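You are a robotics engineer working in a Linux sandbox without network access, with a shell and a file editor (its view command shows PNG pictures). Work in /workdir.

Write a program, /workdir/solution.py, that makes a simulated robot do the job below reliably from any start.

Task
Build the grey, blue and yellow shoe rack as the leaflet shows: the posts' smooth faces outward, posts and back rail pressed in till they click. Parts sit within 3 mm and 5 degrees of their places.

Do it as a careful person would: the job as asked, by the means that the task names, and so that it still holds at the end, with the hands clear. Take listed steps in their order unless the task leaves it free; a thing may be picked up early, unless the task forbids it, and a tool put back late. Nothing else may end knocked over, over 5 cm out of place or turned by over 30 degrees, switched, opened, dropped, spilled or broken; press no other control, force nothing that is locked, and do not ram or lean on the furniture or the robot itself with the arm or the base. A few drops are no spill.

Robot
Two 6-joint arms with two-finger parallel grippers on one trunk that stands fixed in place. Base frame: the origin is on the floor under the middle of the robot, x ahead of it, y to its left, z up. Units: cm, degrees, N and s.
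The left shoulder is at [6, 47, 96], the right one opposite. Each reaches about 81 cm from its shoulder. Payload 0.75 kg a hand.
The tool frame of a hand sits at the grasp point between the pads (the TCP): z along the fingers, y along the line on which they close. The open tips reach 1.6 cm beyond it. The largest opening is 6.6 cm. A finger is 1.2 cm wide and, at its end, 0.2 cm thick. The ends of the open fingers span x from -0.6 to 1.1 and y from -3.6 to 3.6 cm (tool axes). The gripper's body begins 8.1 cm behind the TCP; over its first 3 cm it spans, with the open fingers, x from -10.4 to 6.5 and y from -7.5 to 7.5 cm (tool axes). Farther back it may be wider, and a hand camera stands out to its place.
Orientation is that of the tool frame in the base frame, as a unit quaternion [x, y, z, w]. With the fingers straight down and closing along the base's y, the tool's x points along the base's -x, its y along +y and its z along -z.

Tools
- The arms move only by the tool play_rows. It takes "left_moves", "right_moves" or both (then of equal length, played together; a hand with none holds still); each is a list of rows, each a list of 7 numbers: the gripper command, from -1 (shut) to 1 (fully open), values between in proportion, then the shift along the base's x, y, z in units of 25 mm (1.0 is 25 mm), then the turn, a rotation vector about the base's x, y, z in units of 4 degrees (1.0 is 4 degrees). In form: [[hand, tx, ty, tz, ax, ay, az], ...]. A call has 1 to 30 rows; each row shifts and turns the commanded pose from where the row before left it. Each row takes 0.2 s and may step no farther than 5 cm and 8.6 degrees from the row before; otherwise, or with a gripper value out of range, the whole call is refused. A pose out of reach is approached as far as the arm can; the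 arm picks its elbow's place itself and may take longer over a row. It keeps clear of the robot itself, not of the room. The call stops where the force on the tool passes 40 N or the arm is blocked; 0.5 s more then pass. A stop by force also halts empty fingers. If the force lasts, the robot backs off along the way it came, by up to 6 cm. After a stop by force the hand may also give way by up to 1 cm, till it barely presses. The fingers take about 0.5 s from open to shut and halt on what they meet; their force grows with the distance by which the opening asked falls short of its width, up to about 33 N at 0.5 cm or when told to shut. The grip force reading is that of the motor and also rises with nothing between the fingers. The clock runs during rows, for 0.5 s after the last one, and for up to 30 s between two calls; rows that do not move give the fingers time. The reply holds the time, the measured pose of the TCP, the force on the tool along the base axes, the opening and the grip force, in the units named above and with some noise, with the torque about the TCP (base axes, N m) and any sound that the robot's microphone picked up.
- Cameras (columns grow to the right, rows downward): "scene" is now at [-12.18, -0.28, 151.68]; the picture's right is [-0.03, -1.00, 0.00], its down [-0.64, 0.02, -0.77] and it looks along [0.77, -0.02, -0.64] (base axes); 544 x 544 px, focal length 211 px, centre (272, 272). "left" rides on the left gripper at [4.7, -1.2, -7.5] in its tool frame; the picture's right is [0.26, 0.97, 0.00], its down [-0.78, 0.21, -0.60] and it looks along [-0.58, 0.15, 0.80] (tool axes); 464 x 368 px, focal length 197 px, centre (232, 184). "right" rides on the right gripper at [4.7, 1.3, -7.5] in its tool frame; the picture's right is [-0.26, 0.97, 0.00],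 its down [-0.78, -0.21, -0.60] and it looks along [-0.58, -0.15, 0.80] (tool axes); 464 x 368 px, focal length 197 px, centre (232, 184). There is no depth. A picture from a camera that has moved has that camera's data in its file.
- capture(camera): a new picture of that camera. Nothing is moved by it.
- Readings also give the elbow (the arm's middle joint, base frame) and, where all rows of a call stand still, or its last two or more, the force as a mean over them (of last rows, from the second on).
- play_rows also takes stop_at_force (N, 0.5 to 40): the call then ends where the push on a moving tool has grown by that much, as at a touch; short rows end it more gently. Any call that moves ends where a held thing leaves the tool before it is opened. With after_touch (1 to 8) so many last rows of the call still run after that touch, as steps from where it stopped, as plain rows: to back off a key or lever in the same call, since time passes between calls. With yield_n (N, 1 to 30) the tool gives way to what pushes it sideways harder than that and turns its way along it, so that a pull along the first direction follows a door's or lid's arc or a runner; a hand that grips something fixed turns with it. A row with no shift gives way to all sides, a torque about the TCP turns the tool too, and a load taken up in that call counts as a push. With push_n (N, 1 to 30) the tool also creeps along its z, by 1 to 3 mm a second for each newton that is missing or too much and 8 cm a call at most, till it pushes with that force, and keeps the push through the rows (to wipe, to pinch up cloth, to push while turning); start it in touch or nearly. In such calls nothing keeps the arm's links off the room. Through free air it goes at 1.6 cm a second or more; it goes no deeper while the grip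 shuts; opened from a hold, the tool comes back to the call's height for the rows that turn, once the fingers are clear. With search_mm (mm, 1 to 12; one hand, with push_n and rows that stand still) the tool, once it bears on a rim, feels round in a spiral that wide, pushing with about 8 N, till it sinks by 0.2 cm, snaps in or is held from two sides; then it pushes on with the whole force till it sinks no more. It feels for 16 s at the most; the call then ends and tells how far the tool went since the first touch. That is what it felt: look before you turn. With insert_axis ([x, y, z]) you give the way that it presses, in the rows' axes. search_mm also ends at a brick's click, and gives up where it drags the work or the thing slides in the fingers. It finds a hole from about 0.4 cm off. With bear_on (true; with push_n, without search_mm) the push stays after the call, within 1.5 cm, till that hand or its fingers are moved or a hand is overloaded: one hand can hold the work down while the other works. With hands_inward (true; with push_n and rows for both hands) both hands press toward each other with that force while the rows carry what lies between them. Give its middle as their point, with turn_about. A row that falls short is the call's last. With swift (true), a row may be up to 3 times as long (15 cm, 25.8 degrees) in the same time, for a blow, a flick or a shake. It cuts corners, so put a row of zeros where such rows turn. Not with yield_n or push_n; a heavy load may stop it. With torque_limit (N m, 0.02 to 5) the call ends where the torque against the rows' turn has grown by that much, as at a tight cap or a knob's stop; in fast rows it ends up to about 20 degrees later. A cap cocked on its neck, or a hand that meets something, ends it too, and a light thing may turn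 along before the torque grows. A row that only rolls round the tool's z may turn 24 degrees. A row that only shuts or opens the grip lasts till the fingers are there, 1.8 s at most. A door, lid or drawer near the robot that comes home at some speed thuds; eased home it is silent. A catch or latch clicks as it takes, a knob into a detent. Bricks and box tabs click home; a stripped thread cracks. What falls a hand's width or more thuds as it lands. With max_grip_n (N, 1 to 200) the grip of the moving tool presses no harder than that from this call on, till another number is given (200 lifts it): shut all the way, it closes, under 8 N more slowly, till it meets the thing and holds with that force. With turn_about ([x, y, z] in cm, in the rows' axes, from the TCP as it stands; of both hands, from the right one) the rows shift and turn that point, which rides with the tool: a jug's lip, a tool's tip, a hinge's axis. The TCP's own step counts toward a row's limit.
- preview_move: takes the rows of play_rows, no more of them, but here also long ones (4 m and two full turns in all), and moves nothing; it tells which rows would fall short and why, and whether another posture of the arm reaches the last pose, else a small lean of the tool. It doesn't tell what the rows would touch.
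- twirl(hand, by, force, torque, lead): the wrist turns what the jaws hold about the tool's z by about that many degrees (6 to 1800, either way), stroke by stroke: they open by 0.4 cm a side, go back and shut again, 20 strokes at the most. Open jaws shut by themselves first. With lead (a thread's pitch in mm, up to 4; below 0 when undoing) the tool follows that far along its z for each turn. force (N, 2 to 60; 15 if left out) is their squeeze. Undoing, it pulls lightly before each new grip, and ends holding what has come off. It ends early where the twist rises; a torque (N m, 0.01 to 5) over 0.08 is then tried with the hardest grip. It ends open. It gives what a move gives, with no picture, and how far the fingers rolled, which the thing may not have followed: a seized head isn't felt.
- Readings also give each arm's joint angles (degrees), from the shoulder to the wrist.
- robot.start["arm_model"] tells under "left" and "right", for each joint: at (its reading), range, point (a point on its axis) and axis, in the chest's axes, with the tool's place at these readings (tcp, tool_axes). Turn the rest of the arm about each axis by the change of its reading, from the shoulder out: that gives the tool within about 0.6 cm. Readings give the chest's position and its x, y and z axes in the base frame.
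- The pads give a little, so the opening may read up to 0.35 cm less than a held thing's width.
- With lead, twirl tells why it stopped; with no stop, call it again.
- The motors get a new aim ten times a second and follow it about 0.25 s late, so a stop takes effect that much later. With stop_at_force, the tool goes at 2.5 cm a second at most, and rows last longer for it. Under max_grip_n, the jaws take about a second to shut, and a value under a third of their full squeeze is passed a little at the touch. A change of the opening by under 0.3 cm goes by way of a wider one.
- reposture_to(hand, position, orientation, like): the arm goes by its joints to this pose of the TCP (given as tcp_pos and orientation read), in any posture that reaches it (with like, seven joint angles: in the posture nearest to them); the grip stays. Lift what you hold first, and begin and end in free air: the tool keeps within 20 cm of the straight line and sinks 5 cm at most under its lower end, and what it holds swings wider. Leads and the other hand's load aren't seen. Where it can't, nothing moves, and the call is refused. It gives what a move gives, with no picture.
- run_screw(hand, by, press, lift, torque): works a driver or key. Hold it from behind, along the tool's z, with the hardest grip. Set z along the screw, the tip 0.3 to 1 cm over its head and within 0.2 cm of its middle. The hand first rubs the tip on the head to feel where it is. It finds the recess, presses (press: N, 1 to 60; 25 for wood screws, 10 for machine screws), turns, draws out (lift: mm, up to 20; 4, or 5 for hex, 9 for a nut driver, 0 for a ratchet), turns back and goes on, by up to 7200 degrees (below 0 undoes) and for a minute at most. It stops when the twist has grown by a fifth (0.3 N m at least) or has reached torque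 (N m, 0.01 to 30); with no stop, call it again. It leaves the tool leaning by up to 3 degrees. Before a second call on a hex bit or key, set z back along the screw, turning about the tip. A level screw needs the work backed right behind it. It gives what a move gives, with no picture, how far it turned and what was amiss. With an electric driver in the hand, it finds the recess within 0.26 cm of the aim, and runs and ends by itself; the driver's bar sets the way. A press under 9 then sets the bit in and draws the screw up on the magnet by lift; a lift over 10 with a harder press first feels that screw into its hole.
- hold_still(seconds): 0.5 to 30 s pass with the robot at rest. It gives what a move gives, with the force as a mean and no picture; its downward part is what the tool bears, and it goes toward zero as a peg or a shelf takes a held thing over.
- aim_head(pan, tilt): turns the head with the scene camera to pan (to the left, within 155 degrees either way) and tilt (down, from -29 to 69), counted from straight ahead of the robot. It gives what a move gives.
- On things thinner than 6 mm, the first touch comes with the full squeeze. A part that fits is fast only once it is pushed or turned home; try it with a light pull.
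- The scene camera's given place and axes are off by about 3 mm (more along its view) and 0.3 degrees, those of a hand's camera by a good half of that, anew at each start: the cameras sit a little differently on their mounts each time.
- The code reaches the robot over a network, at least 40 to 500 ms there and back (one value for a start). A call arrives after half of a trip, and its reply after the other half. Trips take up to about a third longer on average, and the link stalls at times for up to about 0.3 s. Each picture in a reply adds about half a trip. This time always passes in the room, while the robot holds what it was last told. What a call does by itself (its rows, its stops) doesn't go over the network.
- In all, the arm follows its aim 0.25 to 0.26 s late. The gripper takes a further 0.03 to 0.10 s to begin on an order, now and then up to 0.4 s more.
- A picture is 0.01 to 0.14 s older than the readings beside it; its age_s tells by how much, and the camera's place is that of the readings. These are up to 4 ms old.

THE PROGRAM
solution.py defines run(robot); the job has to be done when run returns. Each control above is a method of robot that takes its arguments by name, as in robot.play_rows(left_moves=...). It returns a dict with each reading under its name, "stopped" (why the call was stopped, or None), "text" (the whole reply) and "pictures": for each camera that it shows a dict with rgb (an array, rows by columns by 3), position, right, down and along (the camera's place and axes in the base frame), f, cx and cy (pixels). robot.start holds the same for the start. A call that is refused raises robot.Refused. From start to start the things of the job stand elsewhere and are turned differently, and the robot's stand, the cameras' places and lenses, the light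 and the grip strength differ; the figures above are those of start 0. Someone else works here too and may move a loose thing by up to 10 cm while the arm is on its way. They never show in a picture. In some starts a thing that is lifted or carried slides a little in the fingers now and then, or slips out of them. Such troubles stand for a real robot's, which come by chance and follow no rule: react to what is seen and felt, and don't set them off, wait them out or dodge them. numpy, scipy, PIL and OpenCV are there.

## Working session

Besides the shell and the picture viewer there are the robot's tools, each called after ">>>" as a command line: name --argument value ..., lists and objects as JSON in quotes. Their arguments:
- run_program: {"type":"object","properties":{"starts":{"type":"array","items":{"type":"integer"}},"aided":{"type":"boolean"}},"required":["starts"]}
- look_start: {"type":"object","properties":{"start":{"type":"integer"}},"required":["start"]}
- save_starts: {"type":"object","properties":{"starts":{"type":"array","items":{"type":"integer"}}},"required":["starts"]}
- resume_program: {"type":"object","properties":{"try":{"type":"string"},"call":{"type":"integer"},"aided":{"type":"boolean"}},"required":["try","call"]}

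Start 0 reads:
time_s: 0.0
left_tcp_pos: [31.66, 15.88, 104.0]
left_orientation: [0.001, 1.0, 0.008, -0.006]
left_ft_force: [0.0, 0.3, -0.1]
left_wrist_torque: [-0.01, 0.02, -0.02]
left_width: 6.59
left_gripper_force: 0.0
left_joint angles: [50.5, 9.3, 0.0, 81.9, 0.0, 89.9, 50.3]
left_elbow: [12.73, 38.65, 124.33]
right_tcp_pos: [27.82, -7.59, 105.06]
right_orientation: [-0.004, 1.0, -0.009, -0.005]
right_ft_force: [-0.5, 0.2, 0.2]
right_wrist_torque: [0.01, 0.03, 0.0]
right_width: 6.59
right_gripper_force: 0.0
right_joint angles: [61.0, 19.4, 0.0, 65.4, 0.1, 96.4, 60.6]
right_elbow: [13.5, -33.48, 122.41]
chest position: [-0.01, -0.0, 96.0]
chest axes: [[1.0, 0.0, 0.0], [0.0, 1.0, 0.0], [0.0, 0.0, 1.0]]
head pan, tilt: [-1.8, 39.7]
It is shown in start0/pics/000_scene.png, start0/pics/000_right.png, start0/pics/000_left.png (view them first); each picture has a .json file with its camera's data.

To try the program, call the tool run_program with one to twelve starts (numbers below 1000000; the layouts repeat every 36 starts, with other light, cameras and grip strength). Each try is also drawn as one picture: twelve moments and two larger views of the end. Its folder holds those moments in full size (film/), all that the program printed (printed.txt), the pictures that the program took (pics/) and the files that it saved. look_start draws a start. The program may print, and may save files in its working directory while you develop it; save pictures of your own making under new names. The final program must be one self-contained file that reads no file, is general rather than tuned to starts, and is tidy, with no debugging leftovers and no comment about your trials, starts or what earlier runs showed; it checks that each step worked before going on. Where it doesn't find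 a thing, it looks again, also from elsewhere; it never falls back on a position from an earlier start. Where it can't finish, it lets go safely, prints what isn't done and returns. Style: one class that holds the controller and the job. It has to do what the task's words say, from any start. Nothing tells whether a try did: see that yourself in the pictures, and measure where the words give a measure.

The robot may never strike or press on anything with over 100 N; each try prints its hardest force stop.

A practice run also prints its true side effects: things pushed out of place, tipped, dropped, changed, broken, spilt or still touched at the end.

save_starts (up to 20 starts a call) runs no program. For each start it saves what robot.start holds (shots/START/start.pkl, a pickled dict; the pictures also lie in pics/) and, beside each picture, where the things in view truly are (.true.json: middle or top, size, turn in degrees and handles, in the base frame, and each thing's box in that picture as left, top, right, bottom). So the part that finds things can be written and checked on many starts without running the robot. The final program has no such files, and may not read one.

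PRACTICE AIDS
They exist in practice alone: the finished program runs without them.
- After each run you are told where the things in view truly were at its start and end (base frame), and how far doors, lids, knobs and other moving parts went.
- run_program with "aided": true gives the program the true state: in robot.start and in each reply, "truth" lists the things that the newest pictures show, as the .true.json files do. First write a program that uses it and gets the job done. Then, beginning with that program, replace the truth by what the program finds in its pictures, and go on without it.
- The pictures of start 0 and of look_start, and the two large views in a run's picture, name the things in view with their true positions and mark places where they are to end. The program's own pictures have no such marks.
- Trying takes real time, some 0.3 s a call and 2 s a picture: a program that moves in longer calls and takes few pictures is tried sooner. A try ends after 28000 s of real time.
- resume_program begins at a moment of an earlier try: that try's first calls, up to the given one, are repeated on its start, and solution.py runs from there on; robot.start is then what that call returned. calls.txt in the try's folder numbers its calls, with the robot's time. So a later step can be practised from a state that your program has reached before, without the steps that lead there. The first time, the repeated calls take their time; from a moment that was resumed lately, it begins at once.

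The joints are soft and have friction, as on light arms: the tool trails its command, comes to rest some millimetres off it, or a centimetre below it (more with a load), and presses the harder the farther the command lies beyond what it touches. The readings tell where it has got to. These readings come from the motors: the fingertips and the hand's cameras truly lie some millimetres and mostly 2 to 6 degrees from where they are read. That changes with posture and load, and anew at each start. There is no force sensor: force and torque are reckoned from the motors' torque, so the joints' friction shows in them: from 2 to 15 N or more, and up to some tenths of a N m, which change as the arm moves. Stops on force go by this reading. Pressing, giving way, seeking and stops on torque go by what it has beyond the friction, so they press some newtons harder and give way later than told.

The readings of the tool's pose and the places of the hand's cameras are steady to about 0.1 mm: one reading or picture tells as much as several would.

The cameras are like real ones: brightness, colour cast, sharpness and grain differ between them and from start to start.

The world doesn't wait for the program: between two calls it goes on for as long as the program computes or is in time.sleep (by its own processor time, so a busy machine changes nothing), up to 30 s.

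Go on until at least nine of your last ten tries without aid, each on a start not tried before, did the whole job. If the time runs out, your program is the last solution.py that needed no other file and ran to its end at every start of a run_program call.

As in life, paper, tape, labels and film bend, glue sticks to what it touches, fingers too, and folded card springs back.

```bash
cd /workdir; ls -laR . | head -50; cat start0/pics/*.json; nproc; free -g; python3 -c "import cv2, numpy, scipy; print(cv2.__version__, numpy.__version__, scipy.__version__)"
```

```text
.:
total 16
drwxr-xr-x  4 agent agent 4096 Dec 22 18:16 .
drwxr-xr-x 22 root  root  4096 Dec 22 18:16 ..
drwxr-xr-x  2 agent agent 4096 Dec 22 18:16 pics
drwxr-xr-x  3 agent agent 4096 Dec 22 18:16 start0

./pics:
total 8
drwxr-xr-x 2 agent agent 4096 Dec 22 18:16 .
drwxr-xr-x 4 agent agent 4096 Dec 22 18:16 ..

./start0:
total 12
drwxr-xr-x 3 agent agent 4096 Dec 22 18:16 .
drwxr-xr-x 4 agent agent 4096 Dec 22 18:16 ..
drwxr-xr-x 2 agent agent 4096 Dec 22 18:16 pics

./start0/pics:
total 872
drwxr-xr-x 2 agent agent   4096 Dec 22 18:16 .
drwxr-xr-x 3 agent agent   4096 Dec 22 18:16 ..
-rw-r--r-- 1 agent agent    195 Jan  1  1970 000_left.json
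-rw-r--r-- 1 agent agent 253721 Jan  1  1970 000_left.png
-rw-r--r-- 1 agent agent    196 Jan  1  1970 000_right.json
-rw-r--r-- 1 agent agent 228484 Jan  1  1970 000_right.png
-rw-r--r-- 1 agent agent    196 Jan  1  1970 000_scene.json
-rw-r--r-- 1 agent agent 387834 Jan  1  1970 000_scene.png
{"position": [27.02, 14.41, 111.62], "right": [-0.2541, 0.967, 0.0179], "down": [0.7837, 0.1951, 0.5898], "along": [0.5668, 0.1639, -0.8074], "f": 197.1, "cx": 232.0, "cy": 184.0, "age_s": 0.099}{"position": [23.22, -6.14, 112.66], "right": [0.2491, 0.9683, -0.02], "down": [0.7838, -0.1895, 0.5915], "along": [0.5689, -0.1631, -0.8061], "f": 197.1, "cx": 232.0, "cy": 184.0, "age_s": 0.113}{"position": [-12.18, -0.28, 151.68], "right": [-0.0322, -0.9995, 0.0], "down": [-0.638, 0.0206, -0.7698], "along": [0.7694, -0.0248, -0.6383], "f": 211.0, "cx": 272.0, "cy": 272.0, "age_s": 0.08}2
               total        used        free      shared  buff/cache   available
Mem:               3           0           3           0           0           3
Swap:              0           0           0
4.12.0 2.3.5 1.16.1
```

View /workdir/start0/pics/000_scene.png

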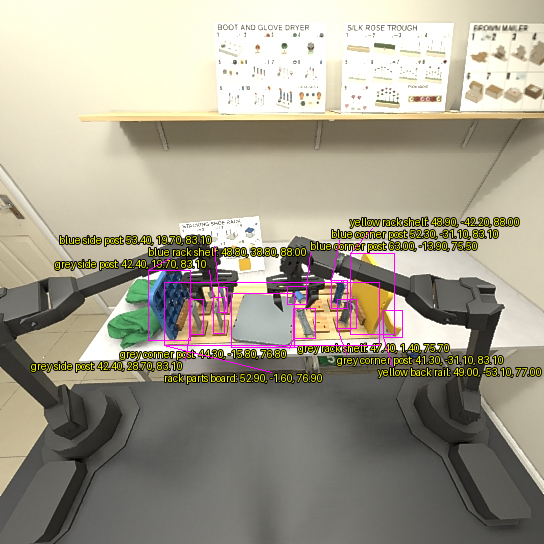

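View /workdir/start0/pics/000_right.png

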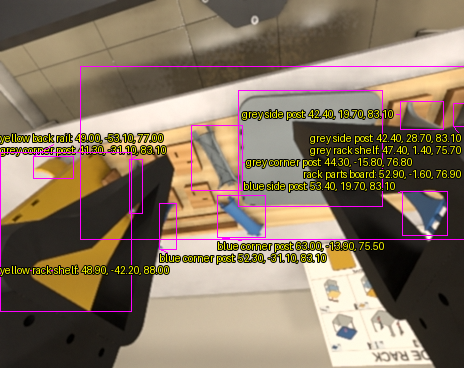

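View /workdir/start0/pics/000_left.png

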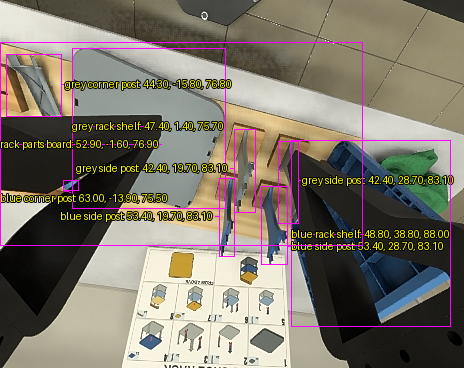

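>>> save_starts --starts '[0,1,2,3,4,5,6,7,8,9,10,11,12,13,14,15,16,17]'

```text
shots/0: start.pkl, pics/000_scene.true.json, pics/000_right.true.json, pics/000_left.true.json
shots/1: start.pkl, pics/000_scene.true.json, pics/000_right.true.json, pics/000_left.true.json
shots/2: start.pkl, pics/000_scene.true.json, pics/000_right.true.json, pics/000_left.true.json
shots/3: start.pkl, pics/000_scene.true.json, pics/000_right.true.json, pics/000_left.true.json
shots/4: start.pkl, pics/000_scene.true.json, pics/000_right.true.json, pics/000_left.true.json
shots/5: start.pkl, pics/000_scene.true.json, pics/000_right.true.json, pics/000_left.true.json
start 6: the simulator could not run this start; take another
shots/7: start.pkl, pics/000_scene.true.json, pics/000_right.true.json, pics/000_left.true.json
shots/8: start.pkl, pics/000_scene.true.json, pics/000_right.true.json, pics/000_left.true.json
shots/9: start.pkl, pics/000_scene.true.json, pics/000_right.true.json, pics/000_left.true.json
shots/10: start.pkl, pics/000_scene.true.json, pics/000_right.true.json, pics/000_left.true.json
shots/11: start.pkl, pics/000_scene.true.json, pics/000_right.true.json, pics/000_left.true.json
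shots/12: start.pkl, pics/000_scene.true.json, pics/000_right.true.json, pics/000_left.true.json
shots/13: start.pkl, pics/000_scene.true.json, pics/000_right.true.json, pics/000_left.true.json
shots/14: start.pkl, pics/000_scene.true.json, pics/000_right.true.json, pics/000_left.true.json
shots/15: start.pkl, pics/000_scene.true.json, pics/000_right.true.json, pics/000_left.true.json
shots/16: start.pkl, pics/000_scene.true.json, pics/000_right.true.json, pics/000_left.true.json
shots/17: start.pkl, pics/000_scene.true.json, pics/000_right.true.json, pics/000_left.true.json
```

>>> save_starts --starts '[18,19,20,21,22,23,24,25,26,27,28,29,30,31,32,33,34,35]'

```text
start 18: the simulator could not run this start; take another
shots/19: start.pkl, pics/000_scene.true.json, pics/000_right.true.json, pics/000_left.true.json
shots/20: start.pkl, pics/000_scene.true.json, pics/000_right.true.json, pics/000_left.true.json
shots/21: start.pkl, pics/000_scene.true.json, pics/000_right.true.json, pics/000_left.true.json
shots/22: start.pkl, pics/000_scene.true.json, pics/000_right.true.json, pics/000_left.true.json
shots/23: start.pkl, pics/000_scene.true.json, pics/000_right.true.json, pics/000_left.true.json
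shots/24: start.pkl, pics/000_scene.true.json, pics/000_right.true.json, pics/000_left.true.json
shots/25: start.pkl, pics/000_scene.true.json, pics/000_right.true.json, pics/000_left.true.json
shots/26: start.pkl, pics/000_scene.true.json, pics/000_right.true.json, pics/000_left.true.json
shots/27: start.pkl, pics/000_scene.true.json, pics/000_right.true.json, pics/000_left.true.json
shots/28: start.pkl, pics/000_scene.true.json, pics/000_right.true.json, pics/000_left.true.json
shots/29: start.pkl, pics/000_scene.true.json, pics/000_right.true.json, pics/000_left.true.json
shots/30: start.pkl, pics/000_scene.true.json, pics/000_right.true.json, pics/000_left.true.json
shots/31: start.pkl, pics/000_scene.true.json, pics/000_right.true.json, pics/000_left.true.json
shots/32: start.pkl, pics/000_scene.true.json, pics/000_right.true.json, pics/000_left.true.json
shots/33: start.pkl, pics/000_scene.true.json, pics/000_right.true.json, pics/000_left.true.json
shots/34: start.pkl, pics/000_scene.true.json, pics/000_right.true.json, pics/000_left.true.json
shots/35: start.pkl, pics/000_scene.true.json, pics/000_right.true.json, pics/000_left.true.json
```

```bash
cd /workdir; ls -R shots/0; cat shots/0/pics/000_scene.true.json; echo; python3 -c "
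import pickle
s=pickle.load(open('shots/0/start.pkl','rb'))
for k,v in s.items():
    if k=='pictures':
        for c,p in v.items(): print(c,{a:(b if a!='rgb' else b.shape) for a,b in p.items()})
    else: print(k,':',v)
"
```

```text
shots/0:
pics
start.pkl

shots/0/pics:
000_left.json
000_left.png
000_left.true.json
000_right.json
000_right.png
000_right.true.json
000_scene.json
000_scene.png
000_scene.true.json
{"time_s": 0.0, "things": [{"name": "grey rack shelf", "centre": [47.4, 1.4, 75.7], "size": [25.2, 26.2, 1.7], "yaw": -99.0, "tilt": 0, "foot_top_z": [74.9, 76.6], "box": [231, 293, 294, 347]}, {"name": "grey corner post", "centre": [44.3, -15.8, 76.8], "size": [4.4, 4.4, 15.9], "yaw": -80.0, "tilt": 90, "foot_top_z": [73.7, 80.0], "box": [293, 308, 315, 338]}, {"name": "grey corner post", "centre": [41.3, -31.1, 83.1], "size": [4.4, 4.4, 15.9], "yaw": -90.0, "tilt": 0, "foot_top_z": [75.1, 91.0], "box": [337, 299, 356, 328]}, {"name": "grey side post", "centre": [42.4, 19.7, 83.1], "size": [0.8, 7.7, 15.9], "yaw": -90.0, "tilt": 0, "foot_top_z": [75.1, 91.0], "box": [213, 297, 224, 333]}, {"name": "grey side post", "centre": [42.4, 28.7, 83.1], "size": [0.8, 7.7, 15.9], "yaw": -90.0, "tilt": 0, "foot_top_z": [75.1, 91.0], "box": [189, 299, 203, 334]}, {"name": "blue rack shelf", "centre": [48.8, 38.8, 88.0], "size": [25.2, 26.2, 1.7], "yaw": 0.0, "tilt": 90, "foot_top_z": [74.9, 101.1], "box": [148, 270, 190, 340]}, {"name": "blue corner post", "centre": [63.0, -13.9, 75.5], "size": [4.4, 4.4, 15.9], "yaw": 119.0, "tilt": 87, "foot_top_z": [72.0, 78.9], "box": [287, 286, 306, 304]}, {"name": "blue corner post", "centre": [52.3, -31.1, 83.1], "size": [4.4, 4.4, 15.9], "yaw": -90.0, "tilt": 0, "foot_top_z": [75.1, 91.0], "box": [331, 280, 347, 308]}, {"name":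 "blue side post", "centre": [53.4, 19.7, 83.1], "size": [0.8, 7.7, 15.9], "yaw": -90.0, "tilt": 0, "foot_top_z": [75.1, 91.0], "box": [218, 287, 227, 312]}, {"name": "blue side post", "centre": [53.4, 28.7, 83.1], "size": [0.8, 7.7, 15.9], "yaw": -90.0, "tilt": 0, "foot_top_z": [75.1, 91.0]}, {"name": "yellow rack shelf", "centre": [48.9, -42.2, 88.0], "size": [25.2, 26.2, 1.7], "yaw": 0.0, "tilt": 90, "foot_top_z": [74.9, 101.1], "box": [350, 253, 394, 334]}, {"name": "yellow back rail", "centre": [49.0, -53.1, 77.0], "size": [25.0, 3.7, 6.0], "yaw": -6.0, "tilt": 0, "foot_top_z": [74.0, 79.9], "box": [383, 310, 402, 337]}, {"name": "rack parts board", "centre": [52.9, -1.6, 76.9], "size": [88.0, 34.0, 5.9], "yaw": -90.0, "tilt": 0, "foot_top_z": [74.0, 79.9], "box": [164, 282, 379, 345]}]}
stopped : None
text : time_s: 0.0
left_tcp_pos: [31.66, 15.88, 104.0]
left_orientation: [0.001, 1.0, 0.008, -0.006]
left_ft_force: [0.0, 0.3, -0.1]
left_wrist_torque: [-0.01, 0.02, -0.02]
left_width: 6.59
left_gripper_force: 0.0
left_joint angles: [50.5, 9.3, 0.0, 81.9, 0.0, 89.9, 50.3]
left_elbow: [12.73, 38.65, 124.33]
right_tcp_pos: [27.82, -7.59, 105.06]
right_orientation: [-0.004, 1.0, -0.009, -0.005]
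right_ft_force: [-0.5, 0.2, 0.2]
right_wrist_torque: [0.01, 0.03, 0.0]
right_width: 6.59
right_gripper_force: 0.0
right_joint angles: [61.0, 19.4, 0.0, 65.4, 0.1, 96.4, 60.6]
right_elbow: [13.5, -33.48, 122.41]
chest position: [-0.01, -0.0, 96.0]
chest axes: [[1.0, 0.0, 0.0], [0.0, 1.0, 0.0], [0.0, 0.0, 1.0]]
head pan, tilt: [-1.8, 39.7]
time_s : 0.0
left_tcp_pos : [31.66, 15.88, 104.0]
left_orientation : [0.001, 1.0, 0.008, -0.006]
left_ft_force : [0.0, 0.3, -0.1]
left_wrist_torque : [-0.01, 0.02, -0.02]
left_width : 6.59
left_gripper_force : 0.0
left_joint angles : [50.5, 9.3, 0.0, 81.9, 0.0, 89.9, 50.3]
left_elbow : [12.73, 38.65, 124.33]
right_tcp_pos : [27.82, -7.59, 105.06]
right_orientation : [-0.004, 1.0, -0.009, -0.005]
right_ft_force : [-0.5, 0.2, 0.2]
right_wrist_torque : [0.01, 0.03, 0.0]
right_width : 6.59
right_gripper_force : 0.0
right_joint angles : [61.0, 19.4, 0.0, 65.4, 0.1, 96.4, 60.6]
right_elbow : [13.5, -33.48, 122.41]
chest position : [-0.01, -0.0, 96.0]
chest axes : [[1.0, 0.0, 0.0], [0.0, 1.0, 0.0], [0.0, 0.0, 1.0]]
head pan, tilt : [-1.8, 39.7]
scene {'position': array([-12.18,  -0.28, 151.68]), 'right': array([-0.0322, -0.9995,  0.    ]), 'down': array([-0.638 ,  0.0206, -0.7698]), 'along': array([ 0.7694, -0.0248, -0.6383]), 'f': 211.0, 'cx': 272.0, 'cy': 272.0, 'age_s': 0.08, 'rgb': (544, 544, 3)}
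right {'position': array([ 23.22,  -6.14, 112.66]), 'right': array([ 0.2491,  0.9683, -0.02  ]), 'down': array([ 0.7838, -0.1895,  0.5915]), 'along': array([ 0.5689, -0.1631, -0.8061]), 'f': 197.1, 'cx': 232.0, 'cy': 184.0, 'age_s': 0.113, 'rgb': (368, 464, 3)}
left {'position': array([ 27.02,  14.41, 111.62]), 'right': array([-0.2541,  0.967 ,  0.0179]), 'down': array([0.7837, 0.1951, 0.5898]), 'along': array([ 0.5668,  0.1639, -0.8074]), 'f': 197.1, 'cx': 232.0, 'cy': 184.0, 'age_s': 0.099, 'rgb': (368, 464, 3)}
arm_model : {'left': {'at': [50.5, 9.35, 0.01, 81.94, 0.03, 89.87, 50.32], 'range': [[-175.0, 175.0], [-104.0, 70.0], [0.0, 0.0], [2.0, 178.0], [-175.0, 175.0], [-105.0, 126.0], [-175.0, 175.0]], 'point': [[6.0, 47.0, -4.8], [6.0, 47.0, 0.0], [6.0, 47.0, 0.0], [12.84, 38.71, 28.63], [25.56, 23.28, 28.19], [31.92, 15.57, 27.96], [31.78, 15.73, 17.49]], 'axis': [[0.0, 0.0, -1.0], [0.7716, 0.6361, 0.0], [0.0, 0.0, 0.0], [0.7716, 0.6361, 0.0], [-0.636, 0.7714, 0.0224], [0.7716, 0.6361, -0.0004], [0.0132, -0.0153, 0.9998]], 'slides': [False, False, False, False, False, False, False], 'tcp': [31.66, 15.87, 7.99], 'tool_axes': [[-0.9999, 0.0022, 0.0125], [0.0024, 0.9999, 0.0153], [-0.0124, 0.0153, -0.9998]]}, 'right': {'at': [60.97, 19.43, 0.0, 65.37, 0.09, 96.41, 60.58], 'range': [[-175.0, 175.0], [-104.0, 70.0], [0.0, 0.0], [2.0, 178.0], [-175.0, 175.0], [-105.0, 126.0], [-175.0, 175.0]], 'point': [[6.0, -47.0, -4.81], [6.0, -47.0, 0.0], [6.0, -47.0, 0.0], [13.57, -33.36, 26.31], [23.23, -15.95, 28.12], [28.07, -7.24, 29.03], [27.95, -7.43, 18.55]], 'axis': [[0.0, 0.0, 1.0], [-0.8744, 0.4853, 0.0], [0.0, 0.0, 0.0], [-0.8744, 0.4853, 0.0], [0.4833, 0.8708, 0.0906], [-0.8744, 0.4852, 0.0016], [-0.0117, -0.0177, -0.9998]], 'slides': [False, False, False, False, False,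 False, False], 'tcp': [27.84, -7.59, 9.06], 'tool_axes': [[-0.9999, -0.0061, 0.011], [-0.0063, 0.9998, -0.0176], [-0.0109, -0.0177, -0.9998]]}}
```

View /workdir/shots/0/pics/000_scene.png

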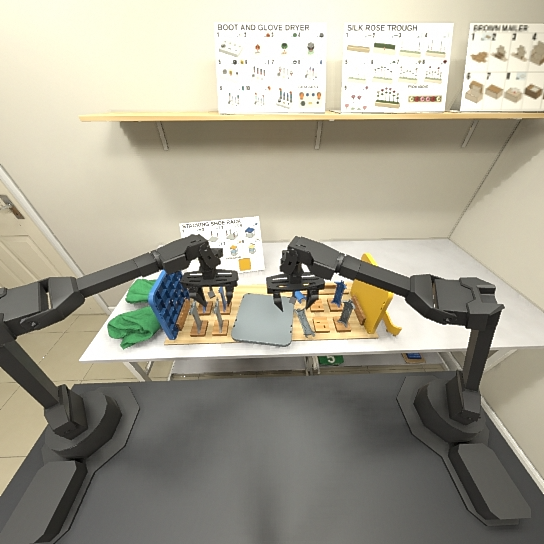

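```bash
cd /workdir; python3 -c "
import json,glob,os
for s in range(36):
    p=f'shots/{s}/pics/'
    if not os.path.exists(p): continue
    seen={}
    for c in ['scene','left','right']:
        for t in json.load(open(p+f'000_{c}.true.json'))['things']:
            seen[(t['name'],tuple(t['centre']))]=t
    print('START',s)
    for k in sorted(seen):
        t=seen[k]
        print('   ',t['name'].ljust(18),t['centre'],t['size'] if 'board' in t['name'] or s==0 else '',t['yaw'],t['tilt'],t['foot_top_z'])
    if s>=5: break
"
python3 -c "
import cv2,os,numpy as np
ims=[]
for s in range(36):
    p=f'/workdir/shots/{s}/pics/000_scene.png'
    if os.path.exists(p):
        im=cv2.imread(p)[190:380,100:440]
        im=cv2.resize(im,None,fx=1.5,fy=1.5,interpolation=cv2.INTER_CUBIC)
        cv2.putText(im,str(s),(5,20),0,0.7,(0,0,255),2)
        ims.append(im)
for k in range(3):
    g=ims[k*12:k*12+12]
    while len(g)<12: g.append(np.zeros_like(ims[0]))
    cv2.imwrite(f'/tmp/m{k}.png',np.vstack([np.hstack(g[i*3:i*3+3]) for i in range(4)]))
"
```

```text
START 0
    blue corner post   [52.3, -31.1, 83.1] [4.4, 4.4, 15.9] -90.0 0 [75.1, 91.0]
    blue corner post   [63.0, -13.9, 75.5] [4.4, 4.4, 15.9] 119.0 87 [72.0, 78.9]
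    blue rack shelf    [48.8, 38.8, 88.0] [25.2, 26.2, 1.7] 0.0 90 [74.9, 101.1]
    blue side post     [53.4, 19.7, 83.1] [0.8, 7.7, 15.9] -90.0 0 [75.1, 91.0]
    blue side post     [53.4, 28.7, 83.1] [0.8, 7.7, 15.9] -90.0 0 [75.1, 91.0]
    grey corner post   [41.3, -31.1, 83.1] [4.4, 4.4, 15.9] -90.0 0 [75.1, 91.0]
    grey corner post   [44.3, -15.8, 76.8] [4.4, 4.4, 15.9] -80.0 90 [73.7, 80.0]
    grey rack shelf    [47.4, 1.4, 75.7] [25.2, 26.2, 1.7] -99.0 0 [74.9, 76.6]
    grey side post     [42.4, 19.7, 83.1] [0.8, 7.7, 15.9] -90.0 0 [75.1, 91.0]
    grey side post     [42.4, 28.7, 83.1] [0.8, 7.7, 15.9] -90.0 0 [75.1, 91.0]
    rack parts board   [52.9, -1.6, 76.9] [88.0, 34.0, 5.9] -90.0 0 [74.0, 79.9]
    yellow back rail   [49.0, -53.1, 77.0] [25.0, 3.7, 6.0] -6.0 0 [74.0, 79.9]
    yellow rack shelf  [48.9, -42.2, 88.0] [25.2, 26.2, 1.7] 0.0 90 [74.9, 101.1]
START 1
    blue corner post   [40.1, -12.2, 76.8]  101.0 90 [73.7, 80.0]
    blue corner post   [49.9, -26.4, 83.1]  -90.0 0 [75.1, 91.0]
    blue rack shelf    [46.5, 43.5, 88.0]  0.0 90 [74.9, 101.1]
    blue side post     [51.0, 24.4, 83.1]  -90.0 0 [75.1, 91.0]
    blue side post     [51.0, 33.4, 83.1]  -90.0 0 [75.1, 91.0]Traceback (most recent call last):
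  File "<string>", line 13, in <module>
    print('   ',t['name'].ljust(18),t['centre'],t['size'] if 'board' in t['name'] or s==0 else '',t['yaw'],t['tilt'],t['foot_top_z'])
                                                                                                  ~^^^^^^^
KeyError: 'yaw'
```

View /tmp/m0.png

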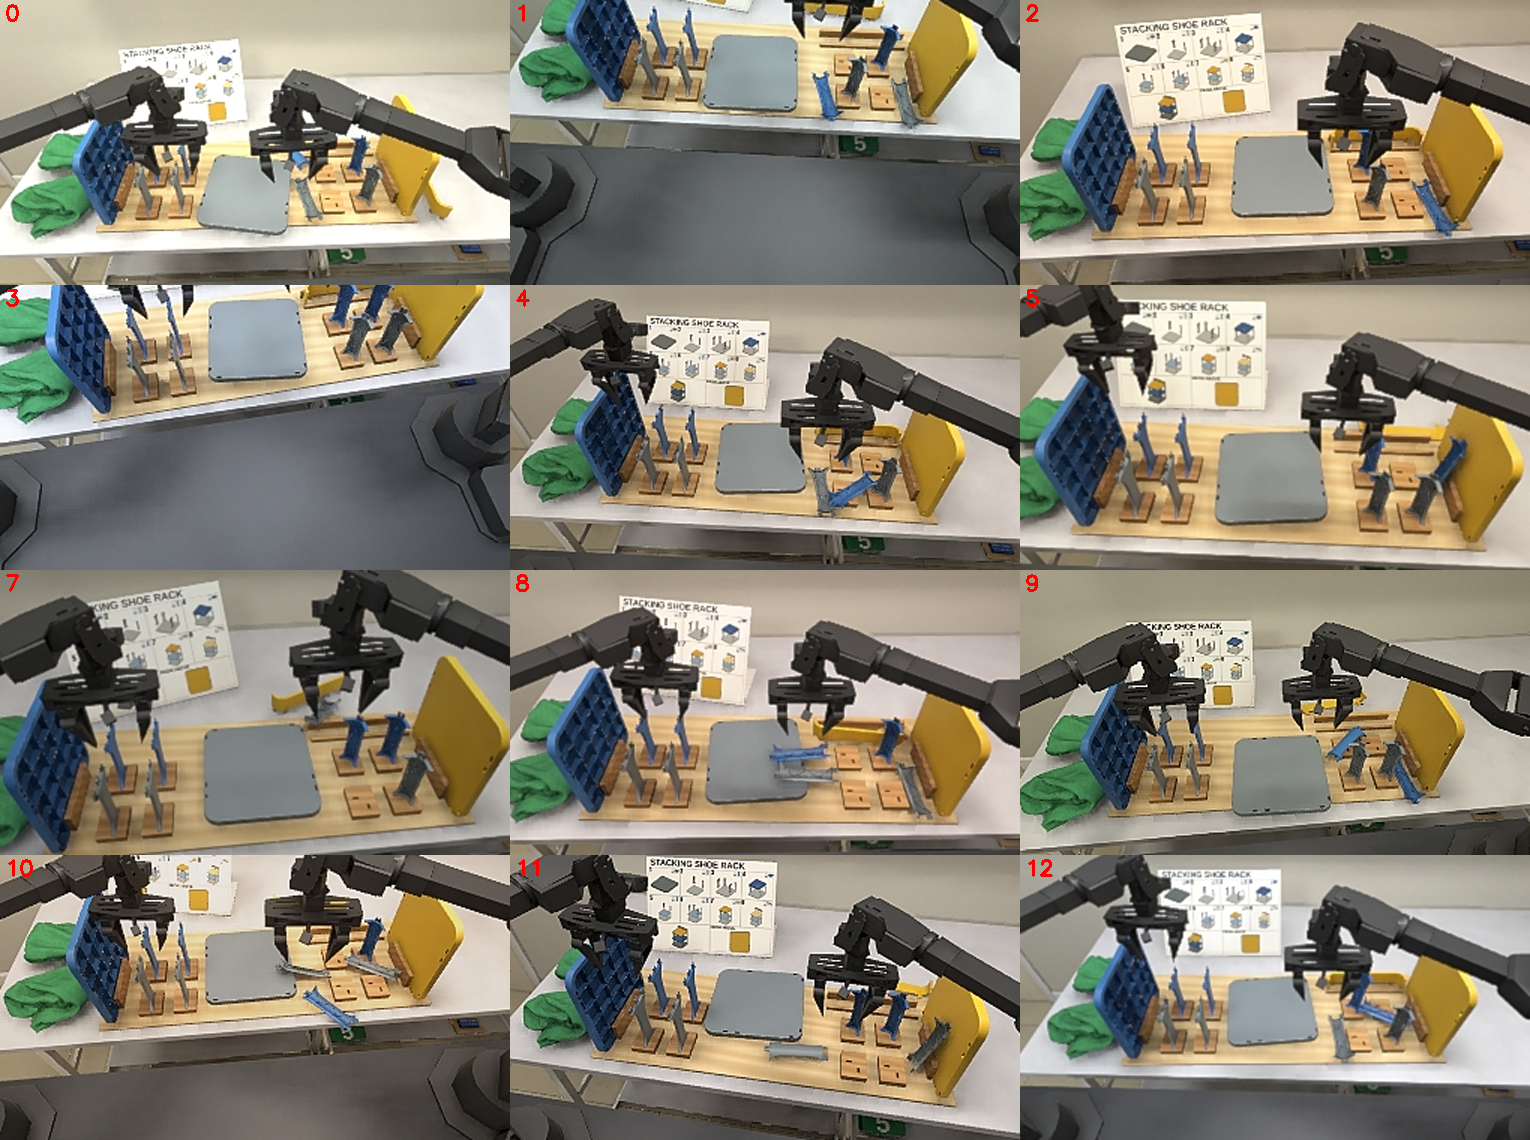

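```bash
cd /workdir; python3 -c "
import json,glob,os,pickle
for s in range(36):
    p=f'shots/{s}/pics/'
    if not os.path.exists(p): continue
    seen={}
    for c in ['scene','left','right']:
        for t in json.load(open(p+f'000_{c}.true.json'))['things']:
            seen[(t['name'],tuple(t.get('centre',t.get('top',[]))))]=t
    st=pickle.load(open(f'shots/{s}/start.pkl','rb'))
    b=[t for t in seen.values() if 'board' in t['name']]
    print('S',s,'board',b[0]['centre'] if b else None,b[0].get('yaw') if b else None,'chest',st['chest position'])
    out=[]
    for k in sorted(seen):
        t=seen[k]
        if 'board' in t['name']: continue
        if ('side' in t['name'] or t['name'] in('blue rack shelf','yellow rack shelf')) and t.get('tilt') in (0,90) : continue
        out.append(' '.join(w[0] for w in t['name'].split()).replace(' ','')+str(t.get('centre')).replace(' ','')+'y%s t%s'%(t.get('yaw'),t.get('tilt')))
    print('    ','; '.join(out))
"; cat shots/1/pics/000_scene.true.json | python3 -c "
import json,sys
for t in json.load(sys.stdin)['things']:
    if 'yaw' not in t: print(t)"
```

```text
S 0 board [52.9, -1.6, 76.9] -90.0 chest [-0.01, -0.0, 96.0]
     bcp[52.3,-31.1,83.1]y-90.0 t0; bcp[63.0,-13.9,75.5]y119.0 t87; gcp[41.3,-31.1,83.1]y-90.0 t0; gcp[44.3,-15.8,76.8]y-80.0 t90; grs[47.4,1.4,75.7]y-99.0 t0; ybr[49.0,-53.1,77.0]y-6.0 t0
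S 1 board [50.5, 3.0, 76.9] -90.0 chest [0.01, 0.01, 95.98]
     bcp[40.1,-12.2,76.8]y101.0 t90; bcp[49.9,-26.4,83.1]y-90.0 t0; gfs[44.6,59.7,77.0]yNone tNone; gcp[39.0,-33.0,76.8]y95.0 t90; gcp[39.0,-17.5,83.1]y-89.0 t0; grs[47.5,8.0,75.7]y91.0 t0; ybr[74.0,-18.6,77.0]y84.0 t0
S 2 board [50.1, -4.5, 76.9] -91.0 chest [-0.0, -0.0, 95.99]
     bcp[38.2,-40.6,76.8]y97.0 t90; bcp[49.1,-25.0,83.1]y-91.0 t0; gfs[44.6,49.7,77.0]yNone tNone; gcp[38.1,-24.7,83.1]y-91.0 t0; grs[50.6,-4.6,75.7]y-91.0 t0; ybr[59.7,-31.3,77.9]y-91.0 t0
S 3 board [45.1, -11.5, 76.9] -89.0 chest [-0.0, -0.0, 96.0]
     bcp[45.1,-32.0,83.1]y-89.0 t0; bcp[45.3,-41.0,83.1]y-89.0 t0; gfs[39.6,44.7,77.0]yNone tNone; gcp[34.1,-32.2,83.1]y-89.0 t0; gcp[34.3,-41.2,83.1]y-89.0 t0; grs[45.0,-10.0,75.7]y84.0 t0; ybr[55.9,-37.8,77.9]y-89.0 t0
S 4 board [51.1, 3.6, 76.9] -91.0 chest [0.01, 0.01, 96.01]
     bcp[40.3,-19.4,78.5]y36.0 t90; bcp[50.1,-16.9,83.1]y-91.0 t0; gfs[44.6,59.7,77.0]yNone tNone; gcp[38.9,-25.6,83.1]y-91.0 t0; gcp[41.1,-11.3,76.8]y-84.0 t90; grs[52.6,6.0,75.7]y-86.0 t0; ybr[60.7,-23.2,77.9]y-91.0 t0
S 5 board [45.5, 3.0, 76.9] -90.0 chest [-0.01, 0.0, 96.01]
     bcp[43.9,-33.3,82.9]y-128.0 t12; bcp[44.9,-17.4,83.1]y-90.0 t0; gfs[39.6,59.7,77.0]yNone tNone; gcp[33.9,-26.4,83.1]y-90.0 t0; gcp[33.9,-17.4,83.1]y-90.0 t0; grs[45.5,4.9,75.7]y-85.0 t0; srl[78.3,28.9,87.3]y-90.0 t0; ybr[61.7,-30.2,76.7]y89.0 t90
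S 7 board [45.5, -7.0, 76.9] -90.0 chest [-0.0, -0.0, 96.0]
     bcp[44.9,-36.4,83.1]y-90.0 t0; bcp[44.9,-27.4,83.1]y-90.0 t0; gcp[33.9,-36.4,83.1]y-90.0 t0; gcp[62.6,-25.4,78.0]y-136.0 t107; grs[46.0,-7.0,75.7]y-90.0 t0; ybr[70.5,-24.7,77.0]y114.0 t0
S 8 board [45.8, -0.8, 76.9] -91.0 chest [0.02, -0.0, 95.99]
     bcp[44.5,-30.2,83.1]y-91.0 t0; bcp[46.2,-9.1,78.5]y5.0 t90; gfs[39.6,54.7,77.0]yNone tNone; gcp[36.2,-36.3,76.9]y-89.0 t90; gcp[39.5,-10.3,78.5]y-4.0 t90; grs[46.6,2.6,75.7]y-87.0 t0; ybr[52.6,-25.7,77.9]y82.0 t0
S 9 board [47.7, -5.5, 76.9] -91.0 chest [0.0, 0.02, 96.0]
     bcp[35.7,-40.7,76.8]y94.0 t90; bcp[48.0,-27.7,76.4]y43.0 t89; gcp[35.4,-34.6,83.1]y-91.0 t0; gcp[35.6,-25.6,83.1]y-91.0 t0; grs[40.8,-6.2,75.7]y178.0 t0; ybr[67.9,-27.3,76.2]y-80.0 t98
S 10 board [50.5, -7.0, 76.9] -90.0 chest [0.01, -0.0, 95.99]
     bcp[34.3,-22.9,76.8]y-50.0 t90; bcp[50.0,-36.5,83.1]y-90.0 t0; gfs[44.6,49.7,77.0]yNone tNone; gcp[45.8,-37.4,78.5]y-33.0 t90; gcp[46.9,-18.3,78.1]y18.0 t79; grs[51.6,-2.8,75.7]y91.0 t0; ybr[74.3,-25.1,77.0]y82.0 t0
S 11 board [51.0, 9.9, 76.9] -90.0 chest [0.0, 0.02, 96.01]
     bcp[50.6,-19.5,83.1]y-90.0 t0; bcp[50.6,-10.5,83.1]y-90.0 t0; gcp[42.6,3.0,75.1]y-170.0 t88; gcp[43.9,-26.2,82.9]y-126.0 t14; grs[57.9,15.5,75.7]y-177.0 t0; ybr[72.2,-21.5,76.2]y-100.0 t97
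S 12 board [46.6, -0.1, 76.9] -88.0 chest [-0.0, 0.01, 96.0]
     bcp[45.0,-29.8,78.5]y-28.0 t90; bcp[47.6,-21.3,83.3]y-88.0 t9; gfs[39.6,54.7,77.0]yNone tNone; gcp[36.1,-29.9,83.1]y-88.0 t0; gcp[37.7,-16.2,76.9]y94.0 t90; grs[47.8,3.9,75.7]y-173.0 t0; ybr[57.7,-26.2,77.9]y-88.0 t0
S 13 board [44.6, -9.2, 76.9] -90.0 chest [-0.01, 0.01, 95.98]
     bcp[43.8,-38.6,83.1]y-90.0 t0; bcp[43.8,-29.6,83.1]y-90.0 t0; gcp[32.8,-38.5,83.1]y-90.0 t0; gcp[32.8,-29.5,83.1]y-90.0 t0; grs[39.4,-11.7,75.7]y-91.0 t0; ybr[65.2,-39.3,75.8]y-95.0 t90
S 14 board [47.5, 0.0, 76.9] -88.0 chest [0.02, 0.0, 95.98]
     bcp[47.5,-20.4,83.1]y-88.0 t0; bcp[47.8,-29.4,83.1]y-88.0 t0; gfs[39.6,54.7,77.0]yNone tNone; gcp[36.5,-20.7,83.1]y-88.0 t0; gcp[36.8,-29.7,83.1]y-88.0 t0; grs[42.9,2.2,75.7]y12.0 t0; ybr[46.9,-53.3,77.0]y-2.0 t0
S 15 board [50.5, -6.2, 76.9] -91.0 chest [-0.0, 0.01, 96.01]
     bcp[49.6,-35.6,83.1]y-91.0 t0; bcp[49.7,-26.6,83.1]y-91.0 t0; gfs[44.6,49.7,77.0]yNone tNone; gcp[38.6,-35.5,83.1]y-91.0 t0; gcp[46.7,-19.4,76.8]y-95.0 t90; grs[53.1,-2.8,75.7]y-94.0 t0; ybr[52.6,-56.6,77.0]y5.0 t0
S 16 board [52.3, -1.4, 76.9] -90.0 chest [-0.0, 0.01, 96.0]
     bcp[32.6,-3.9,75.9]y5.0 t90; bcp[51.8,-30.9,83.1]y-90.0 t0; gfs[44.6,54.7,77.0]yNone tNone; gcp[40.8,-30.9,83.1]y-90.0 t0; gcp[40.8,-21.9,83.1]y-90.0 t0; grs[52.8,-1.4,75.7]y-90.0 t0; ybr[62.5,-27.9,77.9]y-90.0 t0
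S 17 board [44.2, 9.0, 76.9] -90.0 chest [-0.01, -0.01, 96.0]
     bcp[43.7,-20.4,83.1]y-90.0 t0; bcp[43.7,-11.4,83.1]y-90.0 t0; gfs[39.6,64.7,77.0]yNone tNone; gfs[59.4,69.3,77.0]yNone tNone; gcp[32.7,-20.4,83.1]y-90.0 t0; gcp[32.7,-11.4,83.1]y-90.0 t0; grs[40.2,14.0,75.7]y-176.0 t0; ybr[54.4,-17.5,77.9]y-90.0 t0
S 19 board [50.5, -7.0, 76.9] -90.0 chest [0.01, 0.02, 96.01]
     bcp[49.1,-42.0,78.1]y90.0 t100; bcp[49.9,-27.4,83.1]y-90.0 t0; gcp[38.9,-27.4,83.1]y-90.0 t0; gcp[53.7,-43.2,77.6]y-91.0 t83; grs[51.8,-5.1,75.7]y171.0 t0; ybr[77.8,-31.2,77.0]y62.0 t0
S 20 board [47.3, -9.3, 76.9] -92.0 chest [-0.02, -0.01, 96.01]
     bcp[43.0,-23.6,76.8]y-90.0 t90; bcp[46.5,-39.0,78.5]y12.0 t90; gcp[34.8,-38.3,83.1]y-92.0 t0; gcp[35.1,-29.3,83.1]y-92.0 t0; grs[41.3,-8.3,75.7]y91.0 t0; ybr[63.8,-40.2,76.7]y92.0 t90
S 21 board [45.5, -2.0, 76.9] -90.0 chest [-0.02, -0.0, 96.01]
     bcp[44.9,-31.5,83.1]y-90.0 t0; bcp[45.9,-16.1,75.9]y115.0 t87; gfs[39.6,54.7,77.0]yNone tNone; gcp[33.9,-22.5,83.1]y-90.0 t0; gcp[36.3,-37.6,82.8]y-130.0 t19; grs[52.3,-2.0,75.7]y-5.0 t0; ybr[76.1,-18.7,77.0]y109.0 t0
S 22 board [47.5, -11.8, 76.9] -88.0 chest [0.01, -0.02, 96.0]
     bcp[39.5,-27.8,76.9]y92.0 t90; bcp[55.2,-36.6,78.1]y14.0 t90; gcp[36.6,-32.6,83.1]y-88.0 t0; gcp[55.6,-48.9,78.2]y-88.0 t77; grs[46.0,-9.1,75.7]y92.0 t0; ybr[65.1,-30.9,76.7]y91.0 t90
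S 23 board [45.5, -12.0, 76.9] -90.0 chest [-0.01, 0.0, 96.01]
     bcp[26.4,-44.4,75.9]y0.0 t90; bcp[44.9,-32.4,83.1]y-90.0 t0; gcp[33.9,-41.4,83.1]y-90.0 t0; gcp[33.9,-32.4,83.1]y-90.0 t0; grs[54.0,-9.4,75.7]y92.0 t0; ybr[55.7,-38.5,77.9]y-90.0 t0
S 24 board [46.4, -5.5, 76.9] -89.0 chest [0.01, 0.01, 96.0]
     bcp[46.2,-25.9,83.1]y-89.0 t0; bcp[46.4,-34.9,83.1]y-89.0 t0; gcp[35.2,-26.1,83.1]y-89.0 t0; gcp[35.4,-35.1,83.1]y-89.0 t0; grs[42.2,-1.1,75.7]y-170.0 t0; ybr[57.1,-31.8,77.9]y-89.0 t0
S 25 board [52.7, -6.3, 76.9] -87.0 chest [0.0, 0.01, 95.99]
     bcp[44.1,-42.6,77.7]y103.0 t81; bcp[54.2,-34.6,78.5]y-147.0 t90; gcp[34.9,-40.3,76.8]y71.0 t90; gcp[37.1,-32.1,77.1]y12.0 t97; grs[53.2,-6.3,75.7]y-87.0 t0; ybr[64.2,-32.2,77.9]y-87.0 t0
S 26 board [52.3, -6.2, 76.9] -89.0 chest [0.01, 0.0, 95.99]
     bcp[37.0,-15.1,76.8]y84.0 t90; gcp[43.7,-21.1,76.8]y-80.0 t90; gcp[73.0,-35.9,75.9]y-172.0 t90; grs[57.2,-2.2,75.7]y-169.0 t0; ybr[63.0,-32.5,77.9]y-89.0 t0
S 27 board [46.8, -6.2, 76.9] -87.0 chest [0.01, -0.01, 96.0]
     bcp[46.3,-42.2,82.9]y-136.0 t15; bcp[47.4,-26.6,83.1]y-87.0 t0; gcp[36.4,-27.2,83.1]y-87.0 t0; gcp[36.9,-36.2,83.1]y-87.0 t0; grs[47.3,-6.1,75.7]y-87.0 t0; ybr[58.4,-32.1,77.9]y-87.0 t0
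S 28 board [45.5, -7.0, 76.9] -90.0 chest [0.01, -0.02, 95.99]
     bcp[44.9,-27.4,83.1]y-90.0 t0; bcp[46.4,-36.9,78.5]y-21.0 t90; gfs[39.6,49.7,77.0]yNone tNone; gcp[33.9,-36.4,83.1]y-90.0 t0; gcp[33.9,-27.4,83.1]y-90.0 t0; grs[48.3,-3.1,75.7]y8.0 t0; ybr[64.3,-38.5,76.3]y90.0 t74
S 29 board [47.8, -1.3, 76.9] -92.0 chest [0.01, -0.01, 96.0]
     bcp[37.3,-36.7,77.9]y86.0 t91; bcp[46.5,-21.7,83.1]y-92.0 t0; gcp[33.2,-35.9,76.9]y-90.0 t89; gcp[35.5,-21.2,83.1]y-92.0 t0; grs[49.5,2.2,75.7]y101.0 t0; ybr[56.9,-28.2,77.9]y-92.0 t0
S 30 board [47.7, -9.8, 76.9] -89.0 chest [-0.02, 0.0, 95.99]
     bcp[42.6,-19.9,78.5]y14.0 t90; bcp[47.8,-39.2,83.1]y-89.0 t0; gfs[39.6,44.7,77.0]yNone tNone; gcp[36.6,-30.5,83.1]y-89.0 t0; gcp[36.8,-39.5,83.1]y-89.0 t0; grs[41.2,-8.6,75.7]y90.0 t0; ybr[58.5,-36.0,77.9]y-89.0 t0
S 31 board [45.0, -10.3, 76.9] -90.0 chest [0.01, 0.0, 96.0]
     bcp[34.4,-25.4,78.5]y40.0 t90; gfs[39.6,44.7,77.0]yNone tNone; gcp[33.2,-30.7,83.1]y-89.0 t0; gcp[42.0,-47.0,83.0]y-106.0 t9; grs[39.4,-8.4,75.7]y88.0 t0; ybr[69.7,-29.8,77.0]y91.0 t0
S 32 board [53.1, -4.1, 76.9] -90.0 chest [0.01, 0.02, 95.99]
     bcp[48.7,-54.7,75.9]y123.0 t90; bcp[52.7,-24.5,83.1]y-90.0 t0; gcp[41.7,-24.6,83.1]y-90.0 t0; gcp[60.9,-40.2,82.9]y-143.0 t13; grs[53.1,0.1,75.7]y95.0 t0; ybr[75.2,-34.7,76.2]y-107.0 t98
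S 33 board [48.0, 9.1, 76.9] -91.0 chest [-0.01, -0.0, 95.99]
     bcp[46.9,-20.3,83.1]y-91.0 t0; bcp[47.1,-11.3,83.1]y-91.0 t0; gfs[39.6,64.7,77.0]yNone tNone; gcp[35.9,-20.1,83.1]y-91.0 t0; gcp[36.1,-11.1,83.1]y-91.0 t0; grs[48.5,9.1,75.7]y-91.0 t0; srl[79.2,35.5,87.3]y-88.0 t0; ybr[64.2,-22.5,77.9]y99.0 t0
S 34 board [43.6, 5.2, 76.9] -92.0 chest [0.01, -0.01, 95.99]
     bcp[33.4,-30.2,76.8]y88.0 t90; bcp[42.2,-15.2,83.1]y-92.0 t0; gcp[30.9,-23.8,83.1]y-92.0 t0; gcp[31.2,-14.8,83.1]y-92.0 t0; grs[44.1,5.2,75.7]y-92.0 t0; ybr[52.7,-21.7,77.9]y-92.0 t0
S 35 board [55.5, -2.0, 76.9] -90.0 chest [0.01, 0.01, 96.0]
     bcp[54.9,-31.4,83.1]y-90.0 t0; bcp[54.9,-22.4,83.1]y-90.0 t0; gcp[43.9,-31.4,83.1]y-90.0 t0; gcp[43.9,-22.4,83.1]y-90.0 t0; grs[52.1,0.3,75.7]y110.0 t0; ybr[76.6,-30.3,75.8]y-89.0 t90
{'name': 'green football shirt', 'centre': [44.6, 59.7, 77.0], 'corners': [[34.2, 62.7, 74.2], [38.6, 51.8, 77.5], [52.7, 53.8, 79.0], [47.6, 72.2, 75.9]], 'top_z': 81.8, 'own_corners': [[41.1, 60.8, 74.1], [42.1, 66.6, 74.2], [40.2, 62.9, 76.3], [48.1, 59.7, 74.1]], 'lies_open': 0.21, 'neck': [48.0, 66.0, 74.2], 'box': [106, 219, 156, 259]}
```

>>> look_start --start 3

```text
time_s: 0.0
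left_tcp_pos: [34.12, 8.92, 100.59]
left_orientation: [0.002, 1.0, 0.009, -0.008]
left_ft_force: [0.4, 0.1, -0.3]
left_wrist_torque: [-0.03, -0.04, -0.01]
left_width: 6.62
left_gripper_force: 0.1
left_joint angles: [53.5, 24.4, 0.0, 66.1, 0.2, 90.8, 53.2]
left_elbow: [16.46, 32.55, 120.88]
right_tcp_pos: [30.97, -17.1, 106.22]
right_orientation: [-0.003, 1.0, -0.007, -0.006]
right_ft_force: [0.5, 0.1, -0.4]
right_wrist_torque: [0.0, 0.01, -0.01]
right_width: 6.57
right_gripper_force: 0.0
right_joint angles: [50.1, 6.6, 0.0, 81.4, 0.1, 93.2, 49.7]
right_elbow: [12.03, -39.93, 125.02]
chest position: [-0.0, -0.0, 96.0]
chest axes: [[1.0, 0.0004, 0.0], [-0.0004, 1.0, 0.0], [0.0, 0.0, 1.0]]
head pan, tilt: [-9.6, 62.2]
pictures: runs/003_start3/pics/000_scene.png, runs/003_start3/pics/000_right.png, runs/003_start3/pics/000_left.png
```

View /workdir/runs/003_start3/pics/000_scene.png

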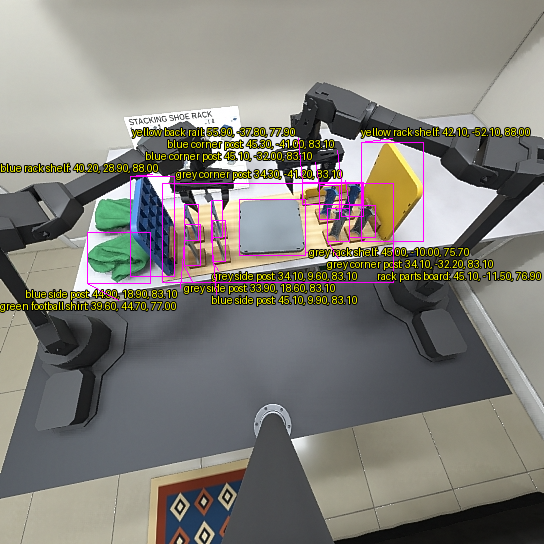

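```bash
cd /workdir; ls -R runs | head -30; python3 -c "
import cv2,os,numpy as np
ims=[]
for s in [2,3,4,5,11,12]:
    p=f'/workdir/shots/{s}/pics/000_left.png'
    ims.append(cv2.imread(p)[::-1,::-1])
cv2.imwrite('/tmp/m.png',np.vstack([np.hstack(ims[i*3:i*3+3]) for i in range(2)]))
"
```

```text
runs:
003_start3

runs/003_start3:
pics

runs/003_start3/pics:
000_left.json
000_left.png
000_right.json
000_right.png
000_scene.json
000_scene.png
```

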